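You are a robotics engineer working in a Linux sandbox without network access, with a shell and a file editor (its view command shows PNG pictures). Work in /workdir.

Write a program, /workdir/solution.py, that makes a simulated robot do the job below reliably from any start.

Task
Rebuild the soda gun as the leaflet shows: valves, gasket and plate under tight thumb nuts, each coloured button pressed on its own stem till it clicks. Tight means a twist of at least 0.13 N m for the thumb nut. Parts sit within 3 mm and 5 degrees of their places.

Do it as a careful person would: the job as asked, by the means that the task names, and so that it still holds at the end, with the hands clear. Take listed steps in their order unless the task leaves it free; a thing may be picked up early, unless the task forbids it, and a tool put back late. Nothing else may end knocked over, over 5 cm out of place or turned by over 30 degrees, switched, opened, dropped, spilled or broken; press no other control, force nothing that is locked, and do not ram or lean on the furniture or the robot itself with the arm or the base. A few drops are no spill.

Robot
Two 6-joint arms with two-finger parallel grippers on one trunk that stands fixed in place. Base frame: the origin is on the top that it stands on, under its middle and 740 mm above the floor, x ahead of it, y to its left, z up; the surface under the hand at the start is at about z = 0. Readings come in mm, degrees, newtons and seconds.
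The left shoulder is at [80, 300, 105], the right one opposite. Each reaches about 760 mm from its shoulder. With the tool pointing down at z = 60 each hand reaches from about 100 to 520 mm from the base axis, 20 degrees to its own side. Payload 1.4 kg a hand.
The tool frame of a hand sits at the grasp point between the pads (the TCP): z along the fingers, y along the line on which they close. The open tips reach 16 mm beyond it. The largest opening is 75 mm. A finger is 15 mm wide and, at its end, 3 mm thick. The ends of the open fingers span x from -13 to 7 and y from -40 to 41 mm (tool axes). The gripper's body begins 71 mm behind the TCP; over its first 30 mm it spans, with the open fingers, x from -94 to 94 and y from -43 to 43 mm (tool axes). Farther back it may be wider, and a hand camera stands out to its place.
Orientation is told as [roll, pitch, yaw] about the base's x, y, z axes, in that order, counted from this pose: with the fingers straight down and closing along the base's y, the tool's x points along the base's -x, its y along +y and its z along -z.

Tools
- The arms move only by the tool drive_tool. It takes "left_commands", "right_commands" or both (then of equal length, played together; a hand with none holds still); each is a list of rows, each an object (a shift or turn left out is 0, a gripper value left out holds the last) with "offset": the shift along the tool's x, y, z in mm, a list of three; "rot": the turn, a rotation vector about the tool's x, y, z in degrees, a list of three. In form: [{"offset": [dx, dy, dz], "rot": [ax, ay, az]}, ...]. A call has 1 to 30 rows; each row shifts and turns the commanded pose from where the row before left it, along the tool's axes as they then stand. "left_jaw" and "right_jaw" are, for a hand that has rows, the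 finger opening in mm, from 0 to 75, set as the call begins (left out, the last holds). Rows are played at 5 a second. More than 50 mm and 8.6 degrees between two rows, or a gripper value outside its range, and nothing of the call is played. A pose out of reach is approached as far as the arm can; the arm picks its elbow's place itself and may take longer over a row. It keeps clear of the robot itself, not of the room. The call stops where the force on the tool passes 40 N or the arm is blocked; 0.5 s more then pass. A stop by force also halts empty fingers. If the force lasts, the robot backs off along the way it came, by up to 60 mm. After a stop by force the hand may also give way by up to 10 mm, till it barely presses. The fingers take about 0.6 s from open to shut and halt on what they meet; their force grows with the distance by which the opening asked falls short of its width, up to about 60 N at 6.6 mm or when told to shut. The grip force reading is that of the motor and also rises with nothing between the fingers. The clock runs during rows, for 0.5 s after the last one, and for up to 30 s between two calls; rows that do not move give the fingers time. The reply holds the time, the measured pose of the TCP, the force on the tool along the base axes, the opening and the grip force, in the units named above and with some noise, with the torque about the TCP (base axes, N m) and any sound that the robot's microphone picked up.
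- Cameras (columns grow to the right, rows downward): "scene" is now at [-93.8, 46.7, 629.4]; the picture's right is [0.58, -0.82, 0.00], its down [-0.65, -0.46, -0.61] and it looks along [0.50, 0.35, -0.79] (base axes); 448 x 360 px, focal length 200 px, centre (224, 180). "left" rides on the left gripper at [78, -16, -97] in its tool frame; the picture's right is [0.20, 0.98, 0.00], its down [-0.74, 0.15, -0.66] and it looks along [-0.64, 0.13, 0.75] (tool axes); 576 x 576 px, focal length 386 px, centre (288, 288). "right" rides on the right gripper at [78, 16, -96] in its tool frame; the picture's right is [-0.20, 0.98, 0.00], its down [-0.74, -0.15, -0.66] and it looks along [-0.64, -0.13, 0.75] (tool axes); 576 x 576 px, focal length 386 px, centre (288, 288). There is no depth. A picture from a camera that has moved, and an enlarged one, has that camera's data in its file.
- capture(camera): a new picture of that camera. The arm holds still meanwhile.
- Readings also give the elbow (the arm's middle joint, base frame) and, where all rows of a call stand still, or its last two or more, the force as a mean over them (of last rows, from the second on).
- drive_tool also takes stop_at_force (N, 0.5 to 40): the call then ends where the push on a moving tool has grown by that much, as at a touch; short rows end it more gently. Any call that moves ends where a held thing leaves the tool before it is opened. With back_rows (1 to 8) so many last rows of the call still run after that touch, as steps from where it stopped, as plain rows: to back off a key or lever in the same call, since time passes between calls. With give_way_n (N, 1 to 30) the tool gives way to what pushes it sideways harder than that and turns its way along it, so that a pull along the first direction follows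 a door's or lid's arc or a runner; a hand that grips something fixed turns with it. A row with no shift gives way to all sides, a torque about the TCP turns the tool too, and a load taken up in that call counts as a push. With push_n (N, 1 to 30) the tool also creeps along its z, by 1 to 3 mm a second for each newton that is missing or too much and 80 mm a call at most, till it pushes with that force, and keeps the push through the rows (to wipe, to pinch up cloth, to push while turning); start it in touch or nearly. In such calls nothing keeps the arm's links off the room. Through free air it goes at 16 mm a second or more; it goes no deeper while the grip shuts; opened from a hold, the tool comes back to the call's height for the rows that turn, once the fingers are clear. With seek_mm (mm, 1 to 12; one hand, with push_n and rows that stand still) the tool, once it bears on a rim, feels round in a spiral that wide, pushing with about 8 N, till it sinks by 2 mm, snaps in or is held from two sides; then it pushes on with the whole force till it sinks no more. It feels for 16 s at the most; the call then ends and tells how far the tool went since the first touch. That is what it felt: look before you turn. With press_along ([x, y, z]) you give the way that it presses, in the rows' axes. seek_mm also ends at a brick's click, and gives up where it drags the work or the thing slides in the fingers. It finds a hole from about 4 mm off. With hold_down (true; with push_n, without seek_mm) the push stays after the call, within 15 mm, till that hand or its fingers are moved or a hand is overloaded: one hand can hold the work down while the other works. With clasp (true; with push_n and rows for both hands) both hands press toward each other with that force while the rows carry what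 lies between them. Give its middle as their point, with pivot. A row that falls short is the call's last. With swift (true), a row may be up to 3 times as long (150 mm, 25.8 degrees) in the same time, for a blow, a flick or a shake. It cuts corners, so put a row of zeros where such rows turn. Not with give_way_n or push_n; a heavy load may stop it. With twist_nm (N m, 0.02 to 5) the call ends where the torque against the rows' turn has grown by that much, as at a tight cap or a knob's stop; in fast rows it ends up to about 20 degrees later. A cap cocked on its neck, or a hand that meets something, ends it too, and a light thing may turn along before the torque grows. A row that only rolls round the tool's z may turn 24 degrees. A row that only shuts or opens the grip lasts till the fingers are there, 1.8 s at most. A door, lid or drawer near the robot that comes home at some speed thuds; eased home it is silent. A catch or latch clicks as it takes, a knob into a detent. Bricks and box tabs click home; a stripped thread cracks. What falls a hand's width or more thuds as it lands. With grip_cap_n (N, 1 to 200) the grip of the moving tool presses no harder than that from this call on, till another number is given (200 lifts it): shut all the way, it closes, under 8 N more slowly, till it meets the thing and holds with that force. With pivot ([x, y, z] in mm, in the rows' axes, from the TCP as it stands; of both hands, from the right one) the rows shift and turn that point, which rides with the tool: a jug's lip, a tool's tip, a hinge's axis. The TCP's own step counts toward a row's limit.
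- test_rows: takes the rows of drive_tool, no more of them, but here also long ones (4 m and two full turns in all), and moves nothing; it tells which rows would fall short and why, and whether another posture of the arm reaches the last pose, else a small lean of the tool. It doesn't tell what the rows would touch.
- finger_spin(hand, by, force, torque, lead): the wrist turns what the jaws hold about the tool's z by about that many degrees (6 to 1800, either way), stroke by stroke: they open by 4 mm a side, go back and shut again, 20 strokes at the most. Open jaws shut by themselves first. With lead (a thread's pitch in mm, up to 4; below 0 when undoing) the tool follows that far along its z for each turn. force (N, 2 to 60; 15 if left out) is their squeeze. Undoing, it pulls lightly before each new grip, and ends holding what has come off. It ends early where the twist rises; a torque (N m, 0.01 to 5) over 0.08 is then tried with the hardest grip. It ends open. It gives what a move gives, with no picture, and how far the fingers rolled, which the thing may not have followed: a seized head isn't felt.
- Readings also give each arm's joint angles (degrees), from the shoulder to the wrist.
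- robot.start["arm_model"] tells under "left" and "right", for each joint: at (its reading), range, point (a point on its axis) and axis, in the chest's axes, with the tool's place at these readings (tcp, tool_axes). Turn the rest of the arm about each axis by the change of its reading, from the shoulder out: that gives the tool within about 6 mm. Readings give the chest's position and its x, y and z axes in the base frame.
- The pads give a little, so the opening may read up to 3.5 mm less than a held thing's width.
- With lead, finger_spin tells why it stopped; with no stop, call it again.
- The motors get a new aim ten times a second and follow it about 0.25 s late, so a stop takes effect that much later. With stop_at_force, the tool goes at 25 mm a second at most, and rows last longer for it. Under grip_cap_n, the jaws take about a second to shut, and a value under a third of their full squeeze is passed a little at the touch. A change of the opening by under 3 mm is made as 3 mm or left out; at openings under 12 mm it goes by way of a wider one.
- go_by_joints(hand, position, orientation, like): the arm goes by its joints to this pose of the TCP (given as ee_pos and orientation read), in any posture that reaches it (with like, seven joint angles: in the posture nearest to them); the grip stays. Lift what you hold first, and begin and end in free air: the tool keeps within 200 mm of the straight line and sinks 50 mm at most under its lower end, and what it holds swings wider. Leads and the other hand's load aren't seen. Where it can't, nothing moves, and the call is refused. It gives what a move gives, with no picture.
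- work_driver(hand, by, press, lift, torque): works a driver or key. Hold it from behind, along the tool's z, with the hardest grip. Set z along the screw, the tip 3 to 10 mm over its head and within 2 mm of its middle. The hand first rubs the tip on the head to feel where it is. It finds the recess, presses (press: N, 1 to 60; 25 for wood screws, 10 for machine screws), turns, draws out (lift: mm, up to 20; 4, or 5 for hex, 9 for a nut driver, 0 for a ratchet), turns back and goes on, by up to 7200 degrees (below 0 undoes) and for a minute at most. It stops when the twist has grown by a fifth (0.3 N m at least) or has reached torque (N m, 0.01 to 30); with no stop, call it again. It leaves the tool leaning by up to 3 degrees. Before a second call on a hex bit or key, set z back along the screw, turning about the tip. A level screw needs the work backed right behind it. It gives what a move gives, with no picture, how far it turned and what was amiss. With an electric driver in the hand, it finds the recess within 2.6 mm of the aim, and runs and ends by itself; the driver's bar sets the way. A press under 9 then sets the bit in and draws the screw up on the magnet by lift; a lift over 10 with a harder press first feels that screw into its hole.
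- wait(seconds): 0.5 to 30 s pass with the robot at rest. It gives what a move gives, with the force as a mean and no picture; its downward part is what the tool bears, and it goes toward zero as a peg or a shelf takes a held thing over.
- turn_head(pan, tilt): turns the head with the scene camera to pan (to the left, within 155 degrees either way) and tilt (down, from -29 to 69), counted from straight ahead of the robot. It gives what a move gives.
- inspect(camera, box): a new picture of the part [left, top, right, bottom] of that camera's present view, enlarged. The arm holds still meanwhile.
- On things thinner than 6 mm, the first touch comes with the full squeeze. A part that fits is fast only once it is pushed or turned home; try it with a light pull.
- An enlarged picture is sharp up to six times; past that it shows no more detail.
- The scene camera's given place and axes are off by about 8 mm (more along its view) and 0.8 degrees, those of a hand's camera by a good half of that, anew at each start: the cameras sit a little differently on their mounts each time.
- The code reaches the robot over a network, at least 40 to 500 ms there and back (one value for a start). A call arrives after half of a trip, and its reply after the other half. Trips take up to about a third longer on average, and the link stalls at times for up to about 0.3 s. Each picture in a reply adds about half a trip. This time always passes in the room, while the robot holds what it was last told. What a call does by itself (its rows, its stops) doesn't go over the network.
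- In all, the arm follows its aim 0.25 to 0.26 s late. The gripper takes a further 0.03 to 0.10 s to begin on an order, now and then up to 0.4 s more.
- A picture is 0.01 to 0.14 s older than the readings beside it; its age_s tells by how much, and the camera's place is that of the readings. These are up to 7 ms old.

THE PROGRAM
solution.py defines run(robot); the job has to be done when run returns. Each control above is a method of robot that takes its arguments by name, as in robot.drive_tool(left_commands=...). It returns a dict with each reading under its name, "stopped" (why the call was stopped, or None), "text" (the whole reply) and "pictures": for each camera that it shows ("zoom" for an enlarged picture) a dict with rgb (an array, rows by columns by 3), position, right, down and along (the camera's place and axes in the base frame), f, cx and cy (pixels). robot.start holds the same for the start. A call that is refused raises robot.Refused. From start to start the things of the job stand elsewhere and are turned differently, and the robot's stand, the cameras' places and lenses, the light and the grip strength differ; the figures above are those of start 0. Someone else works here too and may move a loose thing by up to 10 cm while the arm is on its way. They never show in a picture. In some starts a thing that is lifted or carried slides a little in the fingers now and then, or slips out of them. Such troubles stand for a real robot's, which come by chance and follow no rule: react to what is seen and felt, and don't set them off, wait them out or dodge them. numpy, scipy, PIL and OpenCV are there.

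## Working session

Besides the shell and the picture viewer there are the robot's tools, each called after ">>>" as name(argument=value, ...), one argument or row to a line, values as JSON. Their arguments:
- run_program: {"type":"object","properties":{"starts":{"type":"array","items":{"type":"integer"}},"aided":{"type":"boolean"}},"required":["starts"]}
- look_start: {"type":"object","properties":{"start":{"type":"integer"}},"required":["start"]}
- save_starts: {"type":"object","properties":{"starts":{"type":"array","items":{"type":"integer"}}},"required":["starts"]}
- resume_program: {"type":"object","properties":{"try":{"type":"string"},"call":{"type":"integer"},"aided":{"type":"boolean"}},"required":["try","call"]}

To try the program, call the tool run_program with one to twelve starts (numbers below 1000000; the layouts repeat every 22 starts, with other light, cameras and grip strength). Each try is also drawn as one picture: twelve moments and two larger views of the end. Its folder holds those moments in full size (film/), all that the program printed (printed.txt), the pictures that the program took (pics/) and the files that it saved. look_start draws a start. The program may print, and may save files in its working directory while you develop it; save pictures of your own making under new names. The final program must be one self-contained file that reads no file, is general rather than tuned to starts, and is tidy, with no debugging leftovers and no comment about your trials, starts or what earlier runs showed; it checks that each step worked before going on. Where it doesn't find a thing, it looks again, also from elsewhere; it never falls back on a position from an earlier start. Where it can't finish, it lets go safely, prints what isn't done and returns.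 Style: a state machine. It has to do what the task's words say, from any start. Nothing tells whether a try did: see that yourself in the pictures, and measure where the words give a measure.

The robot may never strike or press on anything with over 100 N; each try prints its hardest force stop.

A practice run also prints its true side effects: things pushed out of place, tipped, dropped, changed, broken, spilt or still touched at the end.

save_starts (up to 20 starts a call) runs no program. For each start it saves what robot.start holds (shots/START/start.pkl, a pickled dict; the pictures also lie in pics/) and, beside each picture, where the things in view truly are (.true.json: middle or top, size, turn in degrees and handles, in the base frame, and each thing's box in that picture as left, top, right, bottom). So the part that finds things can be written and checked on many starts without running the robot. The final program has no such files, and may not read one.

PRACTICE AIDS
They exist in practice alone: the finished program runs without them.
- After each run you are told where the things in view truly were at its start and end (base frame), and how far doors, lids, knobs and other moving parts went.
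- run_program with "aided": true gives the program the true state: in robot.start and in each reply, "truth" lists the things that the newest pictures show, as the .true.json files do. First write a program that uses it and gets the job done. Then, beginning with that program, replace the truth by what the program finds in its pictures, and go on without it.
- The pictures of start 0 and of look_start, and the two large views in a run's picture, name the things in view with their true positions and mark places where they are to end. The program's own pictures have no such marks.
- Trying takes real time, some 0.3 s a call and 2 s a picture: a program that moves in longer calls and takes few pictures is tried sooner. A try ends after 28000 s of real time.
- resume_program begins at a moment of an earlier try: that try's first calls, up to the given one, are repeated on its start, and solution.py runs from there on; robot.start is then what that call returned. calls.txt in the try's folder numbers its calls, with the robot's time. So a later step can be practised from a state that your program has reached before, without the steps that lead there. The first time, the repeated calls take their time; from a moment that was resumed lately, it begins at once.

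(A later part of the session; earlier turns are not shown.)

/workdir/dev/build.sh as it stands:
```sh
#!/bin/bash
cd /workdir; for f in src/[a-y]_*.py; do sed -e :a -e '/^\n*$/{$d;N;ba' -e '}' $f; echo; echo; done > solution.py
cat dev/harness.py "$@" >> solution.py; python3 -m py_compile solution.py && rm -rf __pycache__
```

```bash
cd /workdir; cat src/f_finder.py dev/harness.py
```

```text
# ------------------------------------------------------------------------------------ finder

UPRIGHT = [(0, 0)]
ANY_WAY = UPRIGHT + [(90, yaw) for yaw in range(0, 360, 10)] + [(180, 0)]


def by_score(parts):
    return sorted(filter(None, parts), key=lambda part: -part.score)


def is_new(part, known):
    return not any(other.shape in ROUND and length(other.middle - part.middle) < 8 for other in known)


class Finder:
    """Finds the parts in one picture."""

    def __init__(self, bench, view):
        self.bench, self.view, self.supports = bench, view, bench.supports()
        self.solids = self.supports + bench.fixtures
        self.edges = Edges(view, self.solids)

    def spots(self, known):
        """The pixels at which something small stands out that is none of the known parts."""
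        busyness = self.edges.busyness()
        while busyness.max() > 0.13:
            pixel = np.array(np.unravel_index(busyness.argmax(), busyness.shape))[::-1]
            cv2.circle(busyness, pixel.tolist(), int(self.view.focal / 24), 0, -1)
            if not any(self.covers(part, pixel) for part in known() if part.shape in ROUND):
                yield pixel

    def shows(self, part):
        """Whether the picture shows the place of a part well enough to tell if it is there."""
        pixels = self.view.pixels(part.axis)
        return (self.view.inside(pixels, 6).all() and sample(self.edges.free, pixels).min() > 0.9
                and self.view.scale(part.middle) > 1.1
                and in_sight(self.solids, self.view.eye, part.axis + UP).mean() > 0.4)

    def covers(self, part, pixel):
        reach = (part.shape.radius + 3) * self.view.scale(part.middle)
        return length(self.view.pixels(part.axis) - pixel).min() < reach

    def is_level(self, point, level):
        """Whether that level is the one that things rest on at the point."""
        under = point[None] * [1, 1, 0] + UP * (level - 0.5)
        return ((level == 0 or clearance(self.supports, under, enough=1) < 0)
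                and clearance(self.solids, under + 1.5 * UP, enough=1) > 0)

    def best(self, pixel, level, shape, ways):
        """The part of that shape that fits best near the pixel, if it can rest there."""
        found = []
        for tilt, yaw in ways:
            height = shape.radius if tilt == 90 else shape.height / 2
            pose = shape.resting(self.view.on_level(pixel, level + height), level, tilt, yaw)
            found.append(Part(shape, *self.edges.search(shape, pose, 9)))
        part = by_score(found)[0]
        return part if self.is_level(part.middle, level) and clearance(self.solids, part.axis[2:]) > 2 else None

    def candidates(self, pixel, shapes, ways, levels=None):
        """The parts that may be at a pixel, the likeliest first."""
        found = []
        for level in levels or {0, *(round(solid.high[2], 1) for solid in self.supports)}:
            point = self.view.on_level(pixel, level + 9)
            if (length(point - self.bench.arm.foot) < 640 and self.view.scale(point) > 1.1
                    and any(self.is_level(self.view.on_level(pixel, level + h), level) for h in (5, 14, 23))
                    and in_sight(self.solids, self.view.eye, point)[0]):
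                found += [self.best(pixel, level, shape, ways) for shape in shapes]
        return by_score(found)

    def sheets(self, sheet):
        """Where a sheet may lie, flat or aslant, as told by the pattern of its holes."""
        view = self.view
        for level in (3, 16, 40, 66, 88):
            pairs = replace(self.bench.covers[sheet], top=level).discover([view])
            if pairs:
                holes, middles = (np.array(points) for points in zip(*pairs))
                sights = np.ascontiguousarray(view.sights(view.pixels(middles))[:, :2])
                _, swing, shift = cv2.solvePnP(holes, sights, np.eye(3), None, flags=cv2.SOLVEPNP_IPPE)
                top = view.camera @ frame(cv2.Rodrigues(swing)[0], shift[:, 0])
                if top[2, 2] > 0.5 and -3 < top[2, 3] < 110:
                    yield Part(sheet, top @ frame(None, -UP * sheet.height))

    def measure(self, part, reach=9):
        """The part as a close picture shows it, near its place and resting about as it did."""
        if part.shape not in ROUND:
            pose, score = Edges(self.view).locate(part.shape, [part.pose], reach, [3, 3, 1, 1, 1, 3])
            red, green, _ = np.median(sample(self.view.rgb, self.view.pixels(carried(
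                pose, box((-5, 5), (-28, 0, 28), [part.shape.height])))), axis=0)
            return replace(part, pose=pose, score=score * ((red > 1.6 * green) == (part.shape is GASKET)))
        swings = range(-24, 25, 6) if part.lying else [0]
        poses = [turned(part.pose, UP * swing, part.middle) for swing in swings]
        if part.tilt > 45:
            poses += [part.shape.flipped(pose) for pose in poses]
        pose, score = self.edges.locate(part.shape, poses, reach, [3, 3, 0.1, 0.1, 0.1, 5])
        part = replace(part, pose=pose, score=score)
        colour = self.colour(part)
        return part if colour is None else replace(part, colour=colour)

    def colour(self, part):
        """A button's colour beside that of the table, or None if too little of it is seen."""
        if part.shape is not BUTTON:
            return None
        skin = replace(BUTTON, circles=[(7.5, 6.3), (7.5, 8.4), (7.5, 10.5), (5.9, 14)], sides=[])
        pixels = self.edges.outline(skin, part.pose)[1]
        pixels = pixels[self.view.inside(pixels) & (sample(self.edges.free, pixels) > 0.9)]
        if len(pixels) < 10:
            return None
        coarse = self.view.rgb[::4, ::4]
        table = coarse[length(tint(coarse) - tint(self.bench.table_colour)) < 0.08]
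        table = np.median(table, axis=0) if len(table) > 100 else self.bench.table_colour
        share = np.log((np.median(sample(self.view.rgb, pixels), axis=0) + 12) / (table + 12))
        return np.r_[-np.diff(share), share.max()]


def rated(part, finders):
    """The part with the score and the colour that all the pictures give it, or None if unseen."""
    finders = [finder for finder in finders if finder.shows(part)]
    if not finders:
        return None
    poses, scores = zip(*(finder.edges.search(part.shape, part.pose, 2.0) for finder in finders))
    colours = [finder.colour(replace(part, pose=pose)) for finder, pose in zip(finders, poses)]
    colours = [colour for colour in colours if colour is not None]
    middle = np.average([pose[:3, 3] for pose in poses], axis=0, weights=np.square(scores) + 1e-6)
    return replace(part, pose=frame(part.pose[:3, :3], middle),
                   score=(sum(scores) + 0.3) / (len(scores) + 0.5),
                   colour=np.median(colours, axis=0) if colours else None)


class Scout:
    """Keeps the bench's list of parts up to date, and measures what the hand works on."""

    def __init__(self, bench):
        self.bench, self.hand, self.arm = bench, bench.hand, bench.arm
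        self.phantoms = []
        self.sheet_shifts = {}

    def take_stock(self, views):
        """Lists the round parts that stand upright in these pictures."""
        bench, finders = self.bench, [Finder(self.bench, view) for view in views]

        def admit(guesses):
            for part in by_score(rated(guess, finders) for guess in guesses):
                others = [other for other in bench.parts
                          if other.shape in ROUND and length(other.middle - part.middle) < 13]
                if part.score > 0.64 and all(other.score < part.score - 0.1 for other in others):
                    bench.parts = [other for other in bench.parts if other not in others] + [part]

        admit(part for part in bench.sockets() if part.middle[2] < 30)
        for finder in finders:
            for pixel in finder.spots(lambda: [part for part in bench.parts if part.score > 0.8]):
                admit(part for part in finder.candidates(pixel, ROUND, UPRIGHT, [0, 3])[:2] if part.score > 0.62)

    def sight_gun(self):
        """Measures the gun from the two postures in which the sheets are laid on and hide it."""
        gun = self.bench.gun.pose
        for side in (-90, 90):
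            self.bench.travel(tool_pose(gun[:3, 3] + 42 * UP, bearing(gun[:3, 0]) + side), left_jaw=70)
            pose, score = Edges(self.hand.look(gun[:3, 3], 130)).locate(
                Pattern(BORE), [gun], 4, [2, 2, 1, 0.2, 0.2, 0.5])
            self.sheet_shifts[side] = pose @ inverse(gun) if score > 0.6 else frame()

    def close_look(self, part):
        return Finder(self.bench, self.hand.look(part.middle, part.shape.frame_width))

    def confirm(self, part, reach=9):
        """Looks closely at a part and notes where it is. Returns it, or None if it isn't seen."""
        seen = self.close_look(part).measure(part, reach)
        if seen.score < 0.6:
            return None
        self.bench.forget(part)
        self.bench.admit(seen)
        return seen

    def identify(self, guess):
        """Looks closely at what may be a part, and notes what it is. Returns the part or None."""
        finder, guesses = self.close_look(guess), [guess]
        if guess.shape in ROUND:
            guesses += finder.candidates(finder.view.pixels(guess.middle), ROUND, ANY_WAY)[:3]
        sockets = [part for part in self.bench.sockets() if length(part.middle - guess.middle) < 20]
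        part = by_score([finder.measure(part) for part in guesses]
                        + [finder.measure(part, 2) for part in sockets])[0]
        if part.score < 0.75 or self.bench.fitted(part):
            self.phantoms.append(guess)
            return None
        self.bench.admit(part)
        return part

    def glance(self, point):
        """Makes sure that nothing unknown stands near a point where the fingers are to go."""
        finder = Finder(self.bench, self.hand.look())
        for pixel in finder.spots(lambda: self.bench.parts + self.phantoms):
            if length(finder.view.on_level(pixel, 10) - point) < 70:
                for guess in finder.candidates(pixel, ROUND, UPRIGHT, [0, 3])[:1]:
                    if guess.score > 0.7 and is_new(guess, self.bench.parts + self.phantoms):
                        self.identify(guess)

    def scan(self, seat, least, known):
        """Looks closely at each thing in view that may be the seat's part, till that is found."""
        bench, shape, finder = self.bench, seat.shape, Finder(self.bench, self.hand.look())
        guesses = [Part(shape, part.pose, finder.edges.search(shape, part.pose, 2)[1])
                   for part in bench.sockets() if finder.shows(part)]
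        if shape in ROUND:
            for pixel in finder.spots(known):
                guesses += finder.candidates(pixel, [shape], ANY_WAY)[:1]
        else:
            guesses += finder.sheets(shape)
        for guess in by_score(guesses):
            if guess.score > least and is_new(guess, known()):
                self.identify(guess)
                if bench.parts_for(seat):
                    return True
        return False

    def search(self, seat, point, tour):
        """Seeks the part for a seat, first around the point. Later tours doubt what is known."""
        bench, azimuth = self.bench, self.arm.azimuth(point)
        before, self.phantoms = (list(bench.parts), []) if tour else ([], self.phantoms)

        def known():
            return self.phantoms + [part for part in bench.parts if part not in before or bench.fitted(part)]

        radius = np.clip(length((point - self.arm.foot)[:2]), 150, 440)
        nearby = [(azimuth, radius, 135, spin, 0) for spin in (0, -85, 85)]
        afar = sorted(LOOKOUTS, key=lambda place: length(self.arm.foot + heading(place[0]) * place[1] - point))
        for azimuth, radius, height, spin, pitch in nearby + afar:
            spin = np.clip(spin + 25 * tour * (-1) ** tour, -105, 105)
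            bench.travel(bench.lookout(azimuth, radius, height, spin, pitch), left_jaw=4)
            if self.scan(seat, 0.55 - 0.08 * tour, known):
                return True
        return False

    def gauge(self, part, hold, trust):
        """The pose that the held part has in the tool's frame, or None if it isn't seen there.

        The trust is what each mm and degree away from the expected pose takes off a score.
        """
        shape, grip = part.shape, UP * part.shape.grip.height
        view = self.hand.look(carried(self.hand.pose @ hold, UP * shape.height / 2), shape.frame_width)
        edges, axes = Edges(view), view.tool[:3, :3]
        pose = view.tool @ squeezed(shape, hold)
        spread = [2, 0.3, 2, 0.5, 5, 0.1] if shape in ROUND else [2, 1, 2, 1, 4, 1]

        def fitted(swings, reach, slides):
            shifts = box(np.arange(-reach, reach, 0.3), np.linspace(-0.5, 0.5, 5), slides) @ axes.T
            poses = [turned(pose, axes[:, 1] * swing, carried(pose, grip)) for swing in swings]
            return edges.fit(shape, best_of(edges.try_shifts(shape, p, shifts) for p in poses)[0], spread, axes)

        def credit(found):
            change = inverse(pose) @ found[0]
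            return found[1] - trust * (length(turn_of(change[:3, :3])) + length(carried(change, grip) - grip))

        found, score = max([fitted([swing], 3, [0]) for swing in (0, -4, 4)]
                           + [fitted(range(-44, 45, 4), 5, (-3, 0, 3, 6, 9))], key=credit)
        return inverse(view.tool) @ found if score > 0.5 else None

    def rim(self, seat, held):
        """The pose at which the held part meets the gun, as seen from the hand's posture."""
        if seat.mark is None:
            side = 90 if self.hand.pose[:3, 1] @ seat.pose[:3, 0] < 0 else -90
            return self.sheet_shifts[side] @ seat.rim
        view = self.hand.look(seat.rim[:3, 3], 45)
        pose, score = Edges(view, [held.solid]).locate(seat.mark, [seat.rim], 2.5, [2, 2, 0.1, 0.1, 0.1, 0.1])
        # Along a flat line of sight, what looks like a shift may as well be a difference in height.
        sight, weights = unit(pose[:3, 3] - view.eye), np.array([1, 1, 9])
        slide = (weights * sight) @ (seat.rim - pose)[:3, 3] / ((weights * sight) @ sight)
        return shifted(pose, slide * sight) if score > 0.6 else seat.rim

    def seated(self, seat):
        """The part that a close picture shows on a seat, or None."""
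        part = Part(seat.shape, seat.pose)
        finder = self.close_look(part)
        if seat.shape in ROUND:
            poses = [seat.pose] + [shifted(seat.pose, -UP * NUT_TRAVEL)] * (seat.shape is NUT)
            part = Part(seat.shape, *finder.edges.locate(seat.shape, poses, 1.5, [0.5, 0.5, 2, 1, 1, 0.1]))
        else:
            part = finder.measure(part, 2)
        return part if part.score > 0.6 and seat.bears(part) else None


# ---- dev harness
import pickle, time, os, json
np.set_printoptions(precision=1,suppress=True,linewidth=220)
T0=time.time();LIMIT=6000;TRACE=[None];LOG=[];VIEWS=[];NCALL=[0];TRUTH=[[]];NOTES=[]
class Spy:
    def __init__(s,robot): s.r=robot; s.start=robot.start; s.Refused=robot.Refused
    def __getattr__(s,name):
        f=getattr(s.r,name)
        def call(**k):
            if NCALL[0]>2400 or time.time()-T0>LIMIT: raise SystemError('watchdog')
            try: r=f(**k)
            finally: NCALL[0]+=1
            if 'truth' in r: TRUTH[0]=r['truth']
            LOG.append((NCALL[0],name,{a:(len(b) if a.endswith('commands') else b) for a,b in k.items()},{a:b for a,b in r.items() if a not in('pictures','truth')}))
            if name!='test_rows' and extra(r): NOTES.append('!%d %s'%(NCALL[0],' | '.join(extra(r))[:110]))
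            return r
        return call
_look=Hand.look
def _spylook(self,*a,**k):
    v=_look(self,*a,**k); v.call=NCALL[0]; v.truth=TRUTH[0]; v.items=[]
    VIEWS.append({k:x for k,x in v.__dict__.items() if k not in('rgb',)}); return v
Hand.look=_spylook
_fit=Edges.fit
def _spyfit(self,shape,pose,*a,**k):
    p,s=_fit(self,shape,pose,*a,**k); self.view.items.append((getattr(shape,'name','bores'),p,s)); return p,s
Edges.fit=_spyfit
def extra(r): return [l for l in r['text'].split('\n') if l.startswith(('stopped','heard')) or 'out of reach' in l or 'left the tool' in l]
def wrap(cls,name,tell):
    f=getattr(cls,name)
    def g(self,*a,**k):
        r=f(self,*a,**k)
        try: NOTES.append(tell(self,r,*a))
        except Exception as e: NOTES.append('tell %s %r'%(name,e))
        return r
    setattr(cls,name,g)
def last(): 
    it=VIEWS[-1]['items']; return '%.2f'%max(i[2] for i in it) if it else '-'
def margin(p):
    if p.colour is None: return ''
    g=sorted(colour_gap(p.colour,n) for n in COLOURS); return ' col %.0f/%.0f'%(g[0],g[1]-g[0])
wrap(Scout,'confirm',lambda s,r,p,*a:'confirm@%d %s %s'%(NCALL[0],last(),'NONE at %s'%p.middle if r is None else '%s %s t%.0f%s'%(r.middle.round(),(r.middle-p.middle),r.tilt,margin(r))))
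wrap(Scout,'identify',lambda s,r,g:'ident@%d %s %.2f->%s %s'%(NCALL[0],g.middle.round(),g.score,last(),'-' if r is None else '%s t%.0f'%(r.kind,r.tilt)))
wrap(Scout,'gauge',lambda s,r,p,h,*t:'gauge@%d %s %s'%(NCALL[0],last(),'NONE' if r is None else '%s lean %.1f->%.1f'%((r-h)[:3,3],lean_of(h),lean_of(r))))
wrap(Scout,'rim',lambda s,r,seat,h:'rim@%d %s %s'%(NCALL[0],last(),(r-seat.rim)[:3,3]))
wrap(Scout,'seated',lambda s,r,seat:'seated@%d %s %s'%(NCALL[0],last(),'NONE' if r is None else '%s t%.1f'%((r.pose-seat.pose)[:3,3],r.tilt)))
wrap(Planner,'taking',lambda s,g,p,seat:'grasp NONE' if g is None else 'grasp y%.0f p%d r%d a%d%s o%d'%(wrapped(bearing(g.pose[:3,1])-90-s.arm.azimuth(p.middle)),g.pitch,g.roll,g.aside,' sl'*g.slanted,g.opening))
_ease=Hand.ease
def _spyease(self):
    if JOB and JOB[0].hold is not None: NOTES.append('down %s od %.0f F%s'%((JOB[0].held.pose-JOB[0].seat.pose)[:3,3],self.overdrive,self.reply['left_ft_force']))
    _ease(self)
Hand.ease=_spyease
_settle=Hand.settle
def _spysettle(self,goal,*a,**k):
    m=(goal-self.pose)[:3,3]; n=NCALL[0]; _settle(self,goal,*a,**k)
    if length(m)>8 or NCALL[0]-n>6: NOTES.append('settle@%d %s in %d'%(n,m,NCALL[0]-n))
Hand.settle=_spysettle
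JOB=[]
_print=print
def print(*a,**k):
    if 'in place' not in str(a[0]): _print(*a,flush=True)
class _P(pickle.Pickler):
    def persistent_id(s,o):
        if isinstance(o,Spy): return 'robot'
        if isinstance(o,(Shape,Pattern)) and any(o is x for x in globals().values()): return 'g:'+[k for k,x in globals().items() if x is o][0]
        if isinstance(o,type) and globals().get(o.__name__) is o and o.__module__==Hand.__module__: return 'g:'+o.__name__
class _U(pickle.Unpickler):
    def persistent_load(s,k): return s.robot if k=='robot' else globals()[k[2:]]
def save(job,state):
    job.hand.reply={k:v for k,v in job.hand.reply.items() if k!='pictures'}
    with open('ck%d.pkl'%NCALL[0],'wb') as f: _P(f).dump((job,state))
def light(start):
    s=dict(start); s['pictures']={'left':start['pictures']['left']}; return s
def resume(robot,path,call):
    u=_U(open('/workdir/runs/%s/ck%d.pkl'%(path,call),'rb'));u.robot=Spy(robot);u.robot.start=pickle.load(open('/workdir/runs/'+path+'/data.pkl','rb'))['start'];NCALL[0]=call
    return u.load()
def drive(job,state):
    JOB[:]=[job];line=[];t0=time.time()
    def flush():
        if line: open('trace.txt','a').write('  '+' '.join(line)+'\n'); line.clear()
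    try:
        while state is not None:
            name=state.__name__
            if name in('choose','carry','search','recover'): save(job,name)
            if name in('choose','search','recover'): flush()
            line.append('%s:%d'%(name.upper(),NCALL[0]))
            try: state=state()
            except (Trouble,job.robot.Refused) as e:
                line+=['[%s]'%n for n in NOTES]+['** %s'%e];NOTES.clear();flush();state=job.setback(e)
            line+=['[%s]'%n for n in NOTES];NOTES.clear()
            if name=='survey': line.append('\n  '+'; '.join('%s %s %.2f%s'%(p.kind,p.middle.round(),p.score,margin(p)) for p in job.bench.parts)+' shifts %s'%[(m@job.bench.gun.pose-job.bench.gun.pose)[:3,3] for m in job.scout.sheet_shifts.values()]+' gun %s'%job.bench.gun.pose[:2,3] if job.bench.seats else '')
    finally:
        line+=['[%s]'%n for n in NOTES];flush();print('calls',NCALL[0],'real %.0f cpu %.0f'%(time.time()-t0,time.process_time()))
        pickle.dump(dict(start=light(job.robot.start),values=job.hand.arm.values,log=LOG,views=VIEWS),open('data.pkl','wb'))
def run(robot):
    if 'arm_model' in robot.start: job=Job(Spy(robot)); return drive(job,job.survey)
    path,call=open('/workdir/dev/resume.txt').read().split()[:2]
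    job,state=resume(robot,path,int(call)); drive(job,getattr(job,state))
```

```bash
cd /workdir; cat src/d_parts.py
```

```text
# ------------------------------------------------------------------------------------- parts

@dataclass
class Grip:
    """How a part is held: its width there, the height over its foot, and the force.

    The overhang is how far the fingertips may come down on what the part rests on.
    """
    width: float
    height: float
    force: float
    overhang: float = 0.0


@dataclass(eq=False)
class Shape:
    """A round part: its outline as (radius, height) from the foot up, and the edges that show.

    The clarity is the share of these edges that a picture commonly brings out.
    """
    name: str
    outline: list
    circles: list
    sides: list
    clarity: float = 0.88
    grip: Grip = None

    @property
    def height(self):
        return self.outline[-1][1]

    @property
    def radius(self):
        return max(radius for radius, _ in self.outline)

    @property
    def frame_width(self):
        """How many mm a close picture of it should span."""
        return 45 + self.height * 0.7

    def corners(self):
        return np.array([radius * heading(angle) + UP * height
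                         for radius, height in self.outline for angle in range(0, 360, 30)])

    def flipped(self, pose):
        return pose @ frame(turn([0, 180, 0]), UP * self.height)

    def nearest(self, pose, target):
        """The pose at the target that takes the least turn from this one."""
        axis = np.cross(pose[:3, 2], target[:3, 2])
        swing = unit(axis) * bearing([pose[:3, 2] @ target[:3, 2], length(axis)])
        return frame(turn(swing) @ pose[:3, :3], target[:3, 3])

    def resting(self, middle, level, tilt, yaw=0.0):
        """The pose in which it stands (tilt 0), lies (90) or stands upside down (180) there."""
        rotation = turn(UP * yaw) @ turn([0, tilt, 0])
        height = self.radius if tilt == 90 else self.height / 2
        return frame(rotation, np.r_[middle[:2], level + height] - rotation[:, 2] * self.height / 2)

    def contains(self, points):
        radii, heights = np.transpose(self.outline)
        return length(points[..., :2]) < np.interp(points[..., 2], heights, radii, 0, 0) - 0.12

    def edges(self, pose, eye, spacing):
        """Points of the edges that are seen from the eye, and the edges' directions there."""
        eye = carried(inverse(pose), eye)
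        points, directions = [], []
        for radius, height in self.circles:
            around = np.linspace(0, 2 * np.pi, int(2 * np.pi * radius / spacing) + 4, endpoint=False)
            cos, sin = np.cos(around), np.sin(around)
            points.append(np.c_[radius * cos, radius * sin, np.full(len(around), height)])
            directions.append(np.c_[-sin, cos, 0 * sin])
        for (radius, low, high), side in itertools.product(self.sides, (-1, 1)):
            grazing = np.degrees(np.arccos(radius / max(length(eye[:2]), radius)))
            heights = np.arange(low, high, spacing)
            points.append(radius * heading(bearing(eye) + side * grazing) + heights[:, None] * UP)
            directions.append(np.tile(UP, (len(heights), 1)))
        points, directions = np.concatenate(points), np.concatenate(directions)
        steps = np.array([0.5, 1, 2, 3, 4.5, 6, 8, 11, 14, 18, 23])
        seen = ~self.contains(points[:, None] + unit(eye - points)[:, None] * steps[:, None]).any(1)
        return carried(pose, points[seen]), directions[seen] @ pose[:3, :3].T


SPOOL = Shape("valve", [(3.3, 0), (4.8, 1.6), (4.8, 19), (3.5, 19.01), (3.5, 35.6), (2.3, 37)],
              [(3.3, -0.3), (4.8, 1.4), (4.95, 4.9), (4.85, 6.35), (4.95, 13.9), (4.85, 15.35), (4.8, 19.05),
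               (3.5, 19.2), (3.5, 35.6), (2.3, 37)], [(4.8, 1.6, 19), (3.5, 19, 35.6)],
              0.63, Grip(7, 31, 40))
BUTTON = Shape("button", [(7.5, 0), (7.5, 13), (6.5, 14)],
               [(3.7, 0), (7.5, 0), (7.5, 13), (6.5, 14)], [(7.5, 0, 13)], grip=Grip(15, 10.5, 50))
NUT = Shape("thumb nut", [(8, 0), (8, 3), (7, 5), (7, 7), (10, 8), (10, 19), (9, 20)],
            [(2.8, 0), (8, 0), (8, 3), (9, 20), (2.8, 20)], [(10.1, 8, 19)],
            grip=Grip(20, 15, 40))
ROUND = [SPOOL, BUTTON, NUT]
# What the parts go into or onto, each told from its top.
BORE = Shape("bore", [(0, -0.01), (0, 0)], [(5.3, 0)], [])
HOLE = Shape("hole", [(0, -0.01), (0, 0)], [(4.5, 0)], [])
STEM = Shape("stem", [(3.5, -11), (3.5, -1.4), (2.3, 0)], [(3.5, -1.4), (2.3, 0)], [(3.5, -10, -1.4)], 0.7)
STUD = Shape("stud", [(2.5, -13), (2.5, -1.5), (1.5, 0)], [(2.5, -1.5), (1.5, 0)], [(2.5, -12, -1.5)], 0.7)


@dataclass(eq=False)
class Pattern:
    """Round marks at the places of the bores, which are found and fitted as one thing."""
    mark: Shape
    height: float = 0.0
    clarity: float = 0.8

    def edges(self, pose, eye, spacing):
        edges = [self.mark.edges(pose @ frame(None, place + UP * self.height), eye, spacing)
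                 for place in BORES]
        return tuple(map(np.concatenate, zip(*edges)))


@dataclass(eq=False)
class Sheet(Pattern):
    """The gasket or the plate. Its own y runs along it."""
    name: str = ""
    grip: Grip = None
    frame_width = 150

    def corners(self):
        return surface(box((-28.5, 28.5), (-89, 89), (0, self.height)), 15)

    def nearest(self, pose, target):
        return target @ flat_frame(0, 0, 0 if pose[:3, 0] @ target[:3, 0] > 0 else 180)

    def edges(self, pose, eye, spacing):
        points, directions = super().edges(pose, eye, spacing)
        sides = carried(pose, box((-28.5, 28.5), np.arange(-56, 56, 1.5 * spacing), [self.height]))
        return np.r_[points, sides], np.r_[directions, np.tile(pose[:3, 1], (len(sides), 1))]


GASKET = Sheet(HOLE, 2.5, 0.7, "gasket", Grip(57, 1.2, 15, 5))
PLATE = Sheet(HOLE, 4.0, 0.7, "plate", Grip(57, 2, 45, 5))

# The buttons' colours beside the table's, as logarithms: red over green, green over blue, and
# brightness. Then how much each of these varies with the light.
COLOURS = {"white": ((0.13, 0.12, 0.32), (0.04, 0.04, 0.15)),
           "yellow": ((0.26, 0.61, 0.28), (0.05, 0.18, 0.18)),
           "green": ((-0.32, 0.33, -0.18), (0.1, 0.1, 0.15)),
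           "brown": ((0.21, 0.08, -0.33), (0.08, 0.09, 0.14)),
           "purple": ((0.27, -0.31, -0.2), (0.09, 0.09, 0.15)),
           "orange": ((0.57, 0.48, 0.29), (0.08, 0.17, 0.16)),
           "blue": ((-0.15, -0.29, -0.07), (0.08, 0.09, 0.15)),
           "red": ((0.75, 0.06, 0.15), (0.17, 0.05, 0.15))}

# The finger's outline, from its tip up: z, the x of its two edges, and its thickness.
FINGER = [(14.5, -5, 5.5, 3), (9, -10, 7, 4), (-2, -19, 7.5, 6), (-13, -30, 7.5, 7.5),
          (-32, -46, 8, 14), (-44, -64, 9, 18), (-55, -94, 10, 21), (-71, -94, 10, 21)]
# Rack, wrist and camera, in the tool's frame.
HAND_BLOCKS = [box((-94, 13), (-45, 45), (-101, -71)), box((-82, -6), (-38, 38), (-240, -101)),
               box((58, 112), (-42, 12), (-135, -108)), box((72, 96), (-40, 10), (-108, -83))]


def hand_pieces(opening):
    """The corners of the hand's convex pieces, in the tool's frame."""
    pieces = list(HAND_BLOCKS)
    for side, ends in itertools.product((-1, 1), zip(FINGER, FINGER[1:])):
        pieces.append(np.array([[x, side * (opening / 2 + y), z] for z, far, near, thickness in ends
                                for x in (far, near) for y in (0, thickness)]))
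    return pieces


def surface(corners, spacing):
    """Points on the faces of a piece with eight corners."""
    grid = corners.reshape(2, 2, 2, 3)
    for axis in range(3):
        ends = np.moveaxis(grid, axis, 0)
        grid = np.linspace(*ends, int(np.ceil(length(ends[1] - ends[0]).max() / spacing)) + 1, axis=axis)
    outer = np.ones(grid.shape[:3], bool)
    outer[1:-1, 1:-1, 1:-1] = False
    return grid[outer]


@cache
def hand_points(opening):
    """Points all over the hand, and the room that each of them should have."""
    points = np.concatenate([surface(piece, 2.5 + length(piece.mean(axis=0)) / 13)
                             for piece in hand_pieces(opening)])
    return points, 0.4 + length(points - [0, 0, 8]) / 25


def paint(view, pieces, margin):
    """The pixels that convex pieces cover, with a margin in mm."""
    mask = np.zeros(view.rgb.shape[:2], np.uint8)
    for corners in pieces:
        ends = np.array(list(itertools.combinations(corners, 2)))
        points = np.linspace(ends[:, 0], ends[:, 1], 12).reshape(-1, 3)
        points = points[(points - view.eye) @ view.camera[:3, 2] > 15]
        if len(points) > 2:
            hull = cv2.convexHull(np.clip(view.pixels(points), -2e4, 2e4).astype(np.int32))
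            cv2.fillConvexPoly(mask, hull, 1)
            cv2.polylines(mask, [hull], True, 1, int(2 * margin * view.scale(points).min()) + 1)
    return mask > 0


def agreement(layers, normals):
    """How well the picture's edges agree with these normals, for each trial of the last axes."""
    doubled = np.c_[normals[:, 0] ** 2 - normals[:, 1] ** 2, 2 * normals.prod(axis=1)]
    weights = length(doubled)
    return (np.tensordot(doubled.astype(np.float32), layers[:, :2], 2)
            / np.maximum(np.tensordot(weights, layers[:, 2], 1),
                         max(0.7 * weights.sum(), 0.2 * len(weights))))


def best_of(findings):
    return max(findings, key=lambda finding: finding[1])


class Edges:
    """Finds and fits parts by the edges in a picture, wherever the hand doesn't cover it."""

    def __init__(self, view, solids=()):
        self.view, self.solids = view, list(solids)
        hand = [carried(view.tool, piece) for piece in hand_pieces(view.opening)[4:]]
        hand.append(carried(view.tool, hand_pieces(0)[0]))
        self.free = ~paint(view, hand, 0.7 if view.focal > 800 else 1.5)
        tones = self.tones()
        across, down = (cv2.Sobel(tones, -1, *order) / 8 for order in ((1, 0), (0, 1)))
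        self.grain = 2.5 * np.sqrt(np.median((across ** 2 + down ** 2).sum(2))) + 0.01
        xx, yy, xy = (cv2.GaussianBlur(product.sum(2), (0, 0), 0.6)
                      for product in (across ** 2, down ** 2, across * down))
        field = np.dstack([xx - yy, 2 * xy]) * (self.free / (xx + yy + self.grain ** 2))[..., None]
        self.layers = np.dstack([field, self.free]).astype(np.float32)

    def tones(self):
        return cv2.GaussianBlur(np.sqrt(self.view.rgb.astype(np.float32) + 4), (0, 0),
                                0.7 + self.view.focal / 3000)

    def busyness(self):
        """How much each pixel's surroundings show edges of more than one direction."""
        strength = length(self.layers[..., :2])
        strong = self.layers[..., :2] * (strength ** 2)[..., None]
        width = 6 * self.view.focal / 386
        return (cv2.GaussianBlur(strength ** 3, (0, 0), width)
                - length(cv2.GaussianBlur(strong, (0, 0), width)))

    def outline(self, shape, pose):
        """Points of a part's edges, their pixels, and the edges' normals, as long as they show."""
        spacing = max(0.6, 1.3 / self.view.scale(pose[:3, 3]))
        points, directions = shape.edges(pose, self.view.eye, spacing)
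        pixels = self.view.pixels(points)
        along = (self.view.pixels(points + 0.01 * directions) - pixels) * 100 / self.view.scale(pose[:3, 3])
        along *= in_sight(self.solids, self.view.eye, points + 0.5 * UP)[:, None] + 1e-6
        return points, pixels, along[:, ::-1] * [1, -1]

    def search(self, shape, pose, reach):
        """Slides a part over its level by up to that many mm. Gives the best pose and its score."""
        view = self.view
        _, pixels, normals = self.outline(shape, pose)
        middle = carried(pose, UP * shape.height / 2)
        stride = max(1, int(view.scale(middle) / 4))
        half = int(reach * view.scale(middle) / stride) * stride
        pixels = np.clip(np.rint(pixels), -half - 1, np.add(view.rgb.shape[1::-1], half)).astype(int)
        corner = pixels.min(axis=0) - half
        patch = cv2.warpAffine(self.layers, np.c_[np.eye(2), -corner],
                               (pixels.max(axis=0) + half + 1 - corner).tolist(), flags=cv2.INTER_NEAREST)
        windows = sliding_window_view(patch, (2 * half + 1,) * 2, axis=(0, 1))[..., ::stride, ::stride]
        columns, rows = (pixels - corner - half).T
        scores = agreement(windows[rows, columns], normals) / shape.clarity
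        slide = np.array(np.unravel_index(scores.argmax(), scores.shape))[::-1] * stride - half
        shift = view.on_level(view.pixels(middle) + slide, middle[2]) - middle
        return shifted(pose, shift), float(scores.max())

    def try_shifts(self, shape, pose, shifts):
        """The best of the poses that these shifts lead to, and its score."""
        points, _, normals = self.outline(shape, pose)
        pixels = self.view.pixels(points[:, None] + shifts)
        layers = sample(self.layers, pixels) * self.view.inside(pixels)[..., None]
        scores = agreement(layers.swapaxes(1, 2), normals) / shape.clarity
        return shifted(pose, shifts[scores.argmax()]), float(scores.max())

    def fit(self, shape, pose, spread, axes=None):
        """Refines a part's pose. The spread tells how far it may shift and turn along the axes."""
        view, axes = self.view, np.eye(3) if axes is None else axes
        middle = carried(pose, UP * shape.height / 2)
        scale, change, tones = view.scale(middle), np.zeros(6), self.tones()

        def moved(by):
            return shifted(turned(pose, axes @ by[3:], middle), axes @ by[:3])

        for reach in (0.7, 0.5, 0.35, 0.25, 0.25):
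            points, pixels, normals = self.outline(shape, moved(change))
            shares, normals = length(normals), unit(normals)
            steps = np.linspace(-1, 1, 21) * max(reach * scale, 2)
            places = pixels[:, None] + normals[:, None] * steps[:, None]
            ahead, behind = (sample(tones, places + k * normals[:, None]) for k in (0.5, -0.5))
            slopes = length(ahead - behind)
            nearness = np.exp(-0.5 * (steps / steps[-1]) ** 2 * (reach > 0.3))
            offsets = peak_places(slopes * nearness, steps)
            strength = slopes.max(1) ** 2 / (slopes.max(1) ** 2 + (2 * self.grain) ** 2)
            usable = view.inside(pixels) & (sample(self.free, places).min(1) > 0.99)
            weights = usable * shares * strength * (np.abs(offsets) < 0.9 * steps[-1])
            own = carried(inverse(moved(change)), points)
            slope = np.transpose([((view.pixels(carried(moved(change + 0.01 * step), own)) - pixels)
                                   * normals).sum(1) / 0.01 for step in np.eye(6)])
            step, tolerance = np.zeros(6), max(0.07 * scale, 0.35)
            for width in (4, 2, 1):
                trust = weights / (1 + ((offsets - slope @ step) / tolerance / width) ** 2)
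                trust /= (2 * tolerance) ** 2
                step = np.linalg.solve(slope.T @ (slope * trust[:, None]) + np.diag(1 / np.square(spread)),
                                       slope.T @ (trust * offsets) - change / np.square(spread))
            change += step
        return moved(change), self.search(shape, moved(change), 0)[1]

    def locate(self, shape, poses, reach, spread):
        """The refined pose and the score of the one among these poses that fits best."""
        return self.fit(shape, best_of(self.search(shape, pose, reach) for pose in poses)[0], spread)


def colour_gap(colour, name):
    mean, spread = COLOURS[name]
    return np.sum(((colour - mean) / spread) ** 2 + 2 * np.log(spread))


@dataclass(eq=False)
class Part:
    """A part where it was last seen, or where it was put. Its pose is that of its foot."""
    shape: Shape
    pose: np.ndarray
    score: float = 1.0
    colour: np.ndarray = None
    attempts: int = 0

    @property
    def kind(self):
        if self.shape is not BUTTON or self.colour is None:
            return self.shape.name
        return min(COLOURS, key=lambda name: colour_gap(self.colour, name)) + " button"

    @property
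    def middle(self):
        return carried(self.pose, UP * self.shape.height / 2)

    @property
    def axis(self):
        """Points along its axis."""
        return carried(self.pose, np.outer(np.linspace(0.05, 0.95, 7) * self.shape.height, UP))

    @property
    def tilt(self):
        return np.degrees(np.arccos(np.clip(self.pose[2, 2], -1, 1)))

    @property
    def lying(self):
        return 45 < self.tilt < 135

    @cached_property
    def solid(self):
        return Solid(carried(self.pose, self.shape.corners()))


@dataclass(eq=False)
class Seat:
    """Where a part belongs, with the pose that it rests in there.

    On its way down, the part's foot meets the mark at the depth above that pose.
    """
    kind: str
    shape: Shape
    pose: np.ndarray
    depth: float
    mark: Shape = None
    fast: bool = False
    done: bool = False

    @property
    def rim(self):
        return shifted(self.pose, UP * self.depth)

    def bears(self, part):
        offset = (part.pose - self.pose)[:3, 3]
        return part.shape is self.shape and length(offset * [1, 1, 0.45]) < 3.2 and part.tilt < 12
```

```bash
cd /workdir; dev/build.sh; cat dev/resume.txt 2>/dev/null; ls -la solution.py
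```

```text
-rw-r--r-- 1 agent agent 104644 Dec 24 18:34 solution.py
```

>>> run_program(
  starts=[9],
  aided=true,
)

```text
start 9: the program ran to its end; ended at 1689 s after 861 calls; force stops 0; side effects: none; picture: runs/029_start9/film.png
truly, at the start (base frame, mm): valve spool middle [424.0, 354.0, 19.0], turned -15.0 degrees; valve spool middle [408.0, 159.0, 19.0], turned -59.0 degrees; gun gasket middle [485.0, 351.0, 13.0], turned -90.0 degrees; button plate middle [486.0, 130.0, 14.0], turned -90.0 degrees; thumb nut middle [138.0, 41.0, 10.0], turned -119.0 degrees; thumb nut middle [270.0, 134.0, 10.0], turned 71.0 degrees; bar torch middle [398.0, -389.0, 54.0], turned -30.0 degrees; snuffer lid middle [475.0, -245.0, 35.0], turned -90.0 degrees; serving slate middle [360.0, -225.0, 9.0], turned -90.0 degrees; gasket rest middle [485.0, 351.0, 6.0], turned -90.0 degrees; brass chimney middle [255.0, -255.0, 14.0], turned -90.0 degrees; plate rest middle [486.0, 130.0, 6.0], turned -90.0 degrees; soda gun leaflet middle [629.0, 280.0, 133.0], turned -90.0 degrees; valve holder middle [370.0, 495.0, 9.0], turned -90.0 degrees; rim seal middle [255.0, -155.0, 6.0], turned -90.0 degrees; smoke top middle [475.0, -105.0, 18.0], turned -90.0 degrees
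truly, at the end (base frame, mm): valve spool middle [345.0, 322.0, 65.0], turned -168.0 degrees; valve spool middle [375.0, 322.0, 65.0], turned 20.0 degrees; gun gasket middle [359.0, 280.0, 67.0], turned 90.0 degrees; button plate middle [360.0, 281.0, 70.0], turned -90.0 degrees; thumb nut middle [360.0, 204.0, 82.0], turned -116.0 degrees; thumb nut middle [360.0, 356.0, 82.0], turned 89.0 degrees; brown button middle [375.0, 322.0, 83.0], turned -80.0 degrees; green button middle [375.0, 294.0, 83.0], turned -55.0 degrees; red button middle [345.0, 322.0, 83.0], turned -48.0 degrees; blue button middle [345.0, 294.0, 83.0], turned 162.0 degrees; bar torch middle [398.0, -389.0, 54.0], turned -30.0 degrees; snuffer lid middle [475.0, -245.0, 35.0], turned -90.0 degrees; serving slate middle [360.0, -225.0, 9.0], turned -90.0 degrees; brass chimney middle [255.0, -255.0, 14.0], turned -90.0 degrees; smoke top middle [475.0, -105.0, 18.0], turned -90.0 degrees; rim seal middle [255.0, -155.0, 6.0], turned -90.0 degrees
Setback: the valve has not gone in.
Setback: the white button has not gone in.
Setback: the white button has not gone in.
Setback: the white button has not gone in.
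The soda gun is rebuilt.
calls 861 real 1911 cpu 148
```

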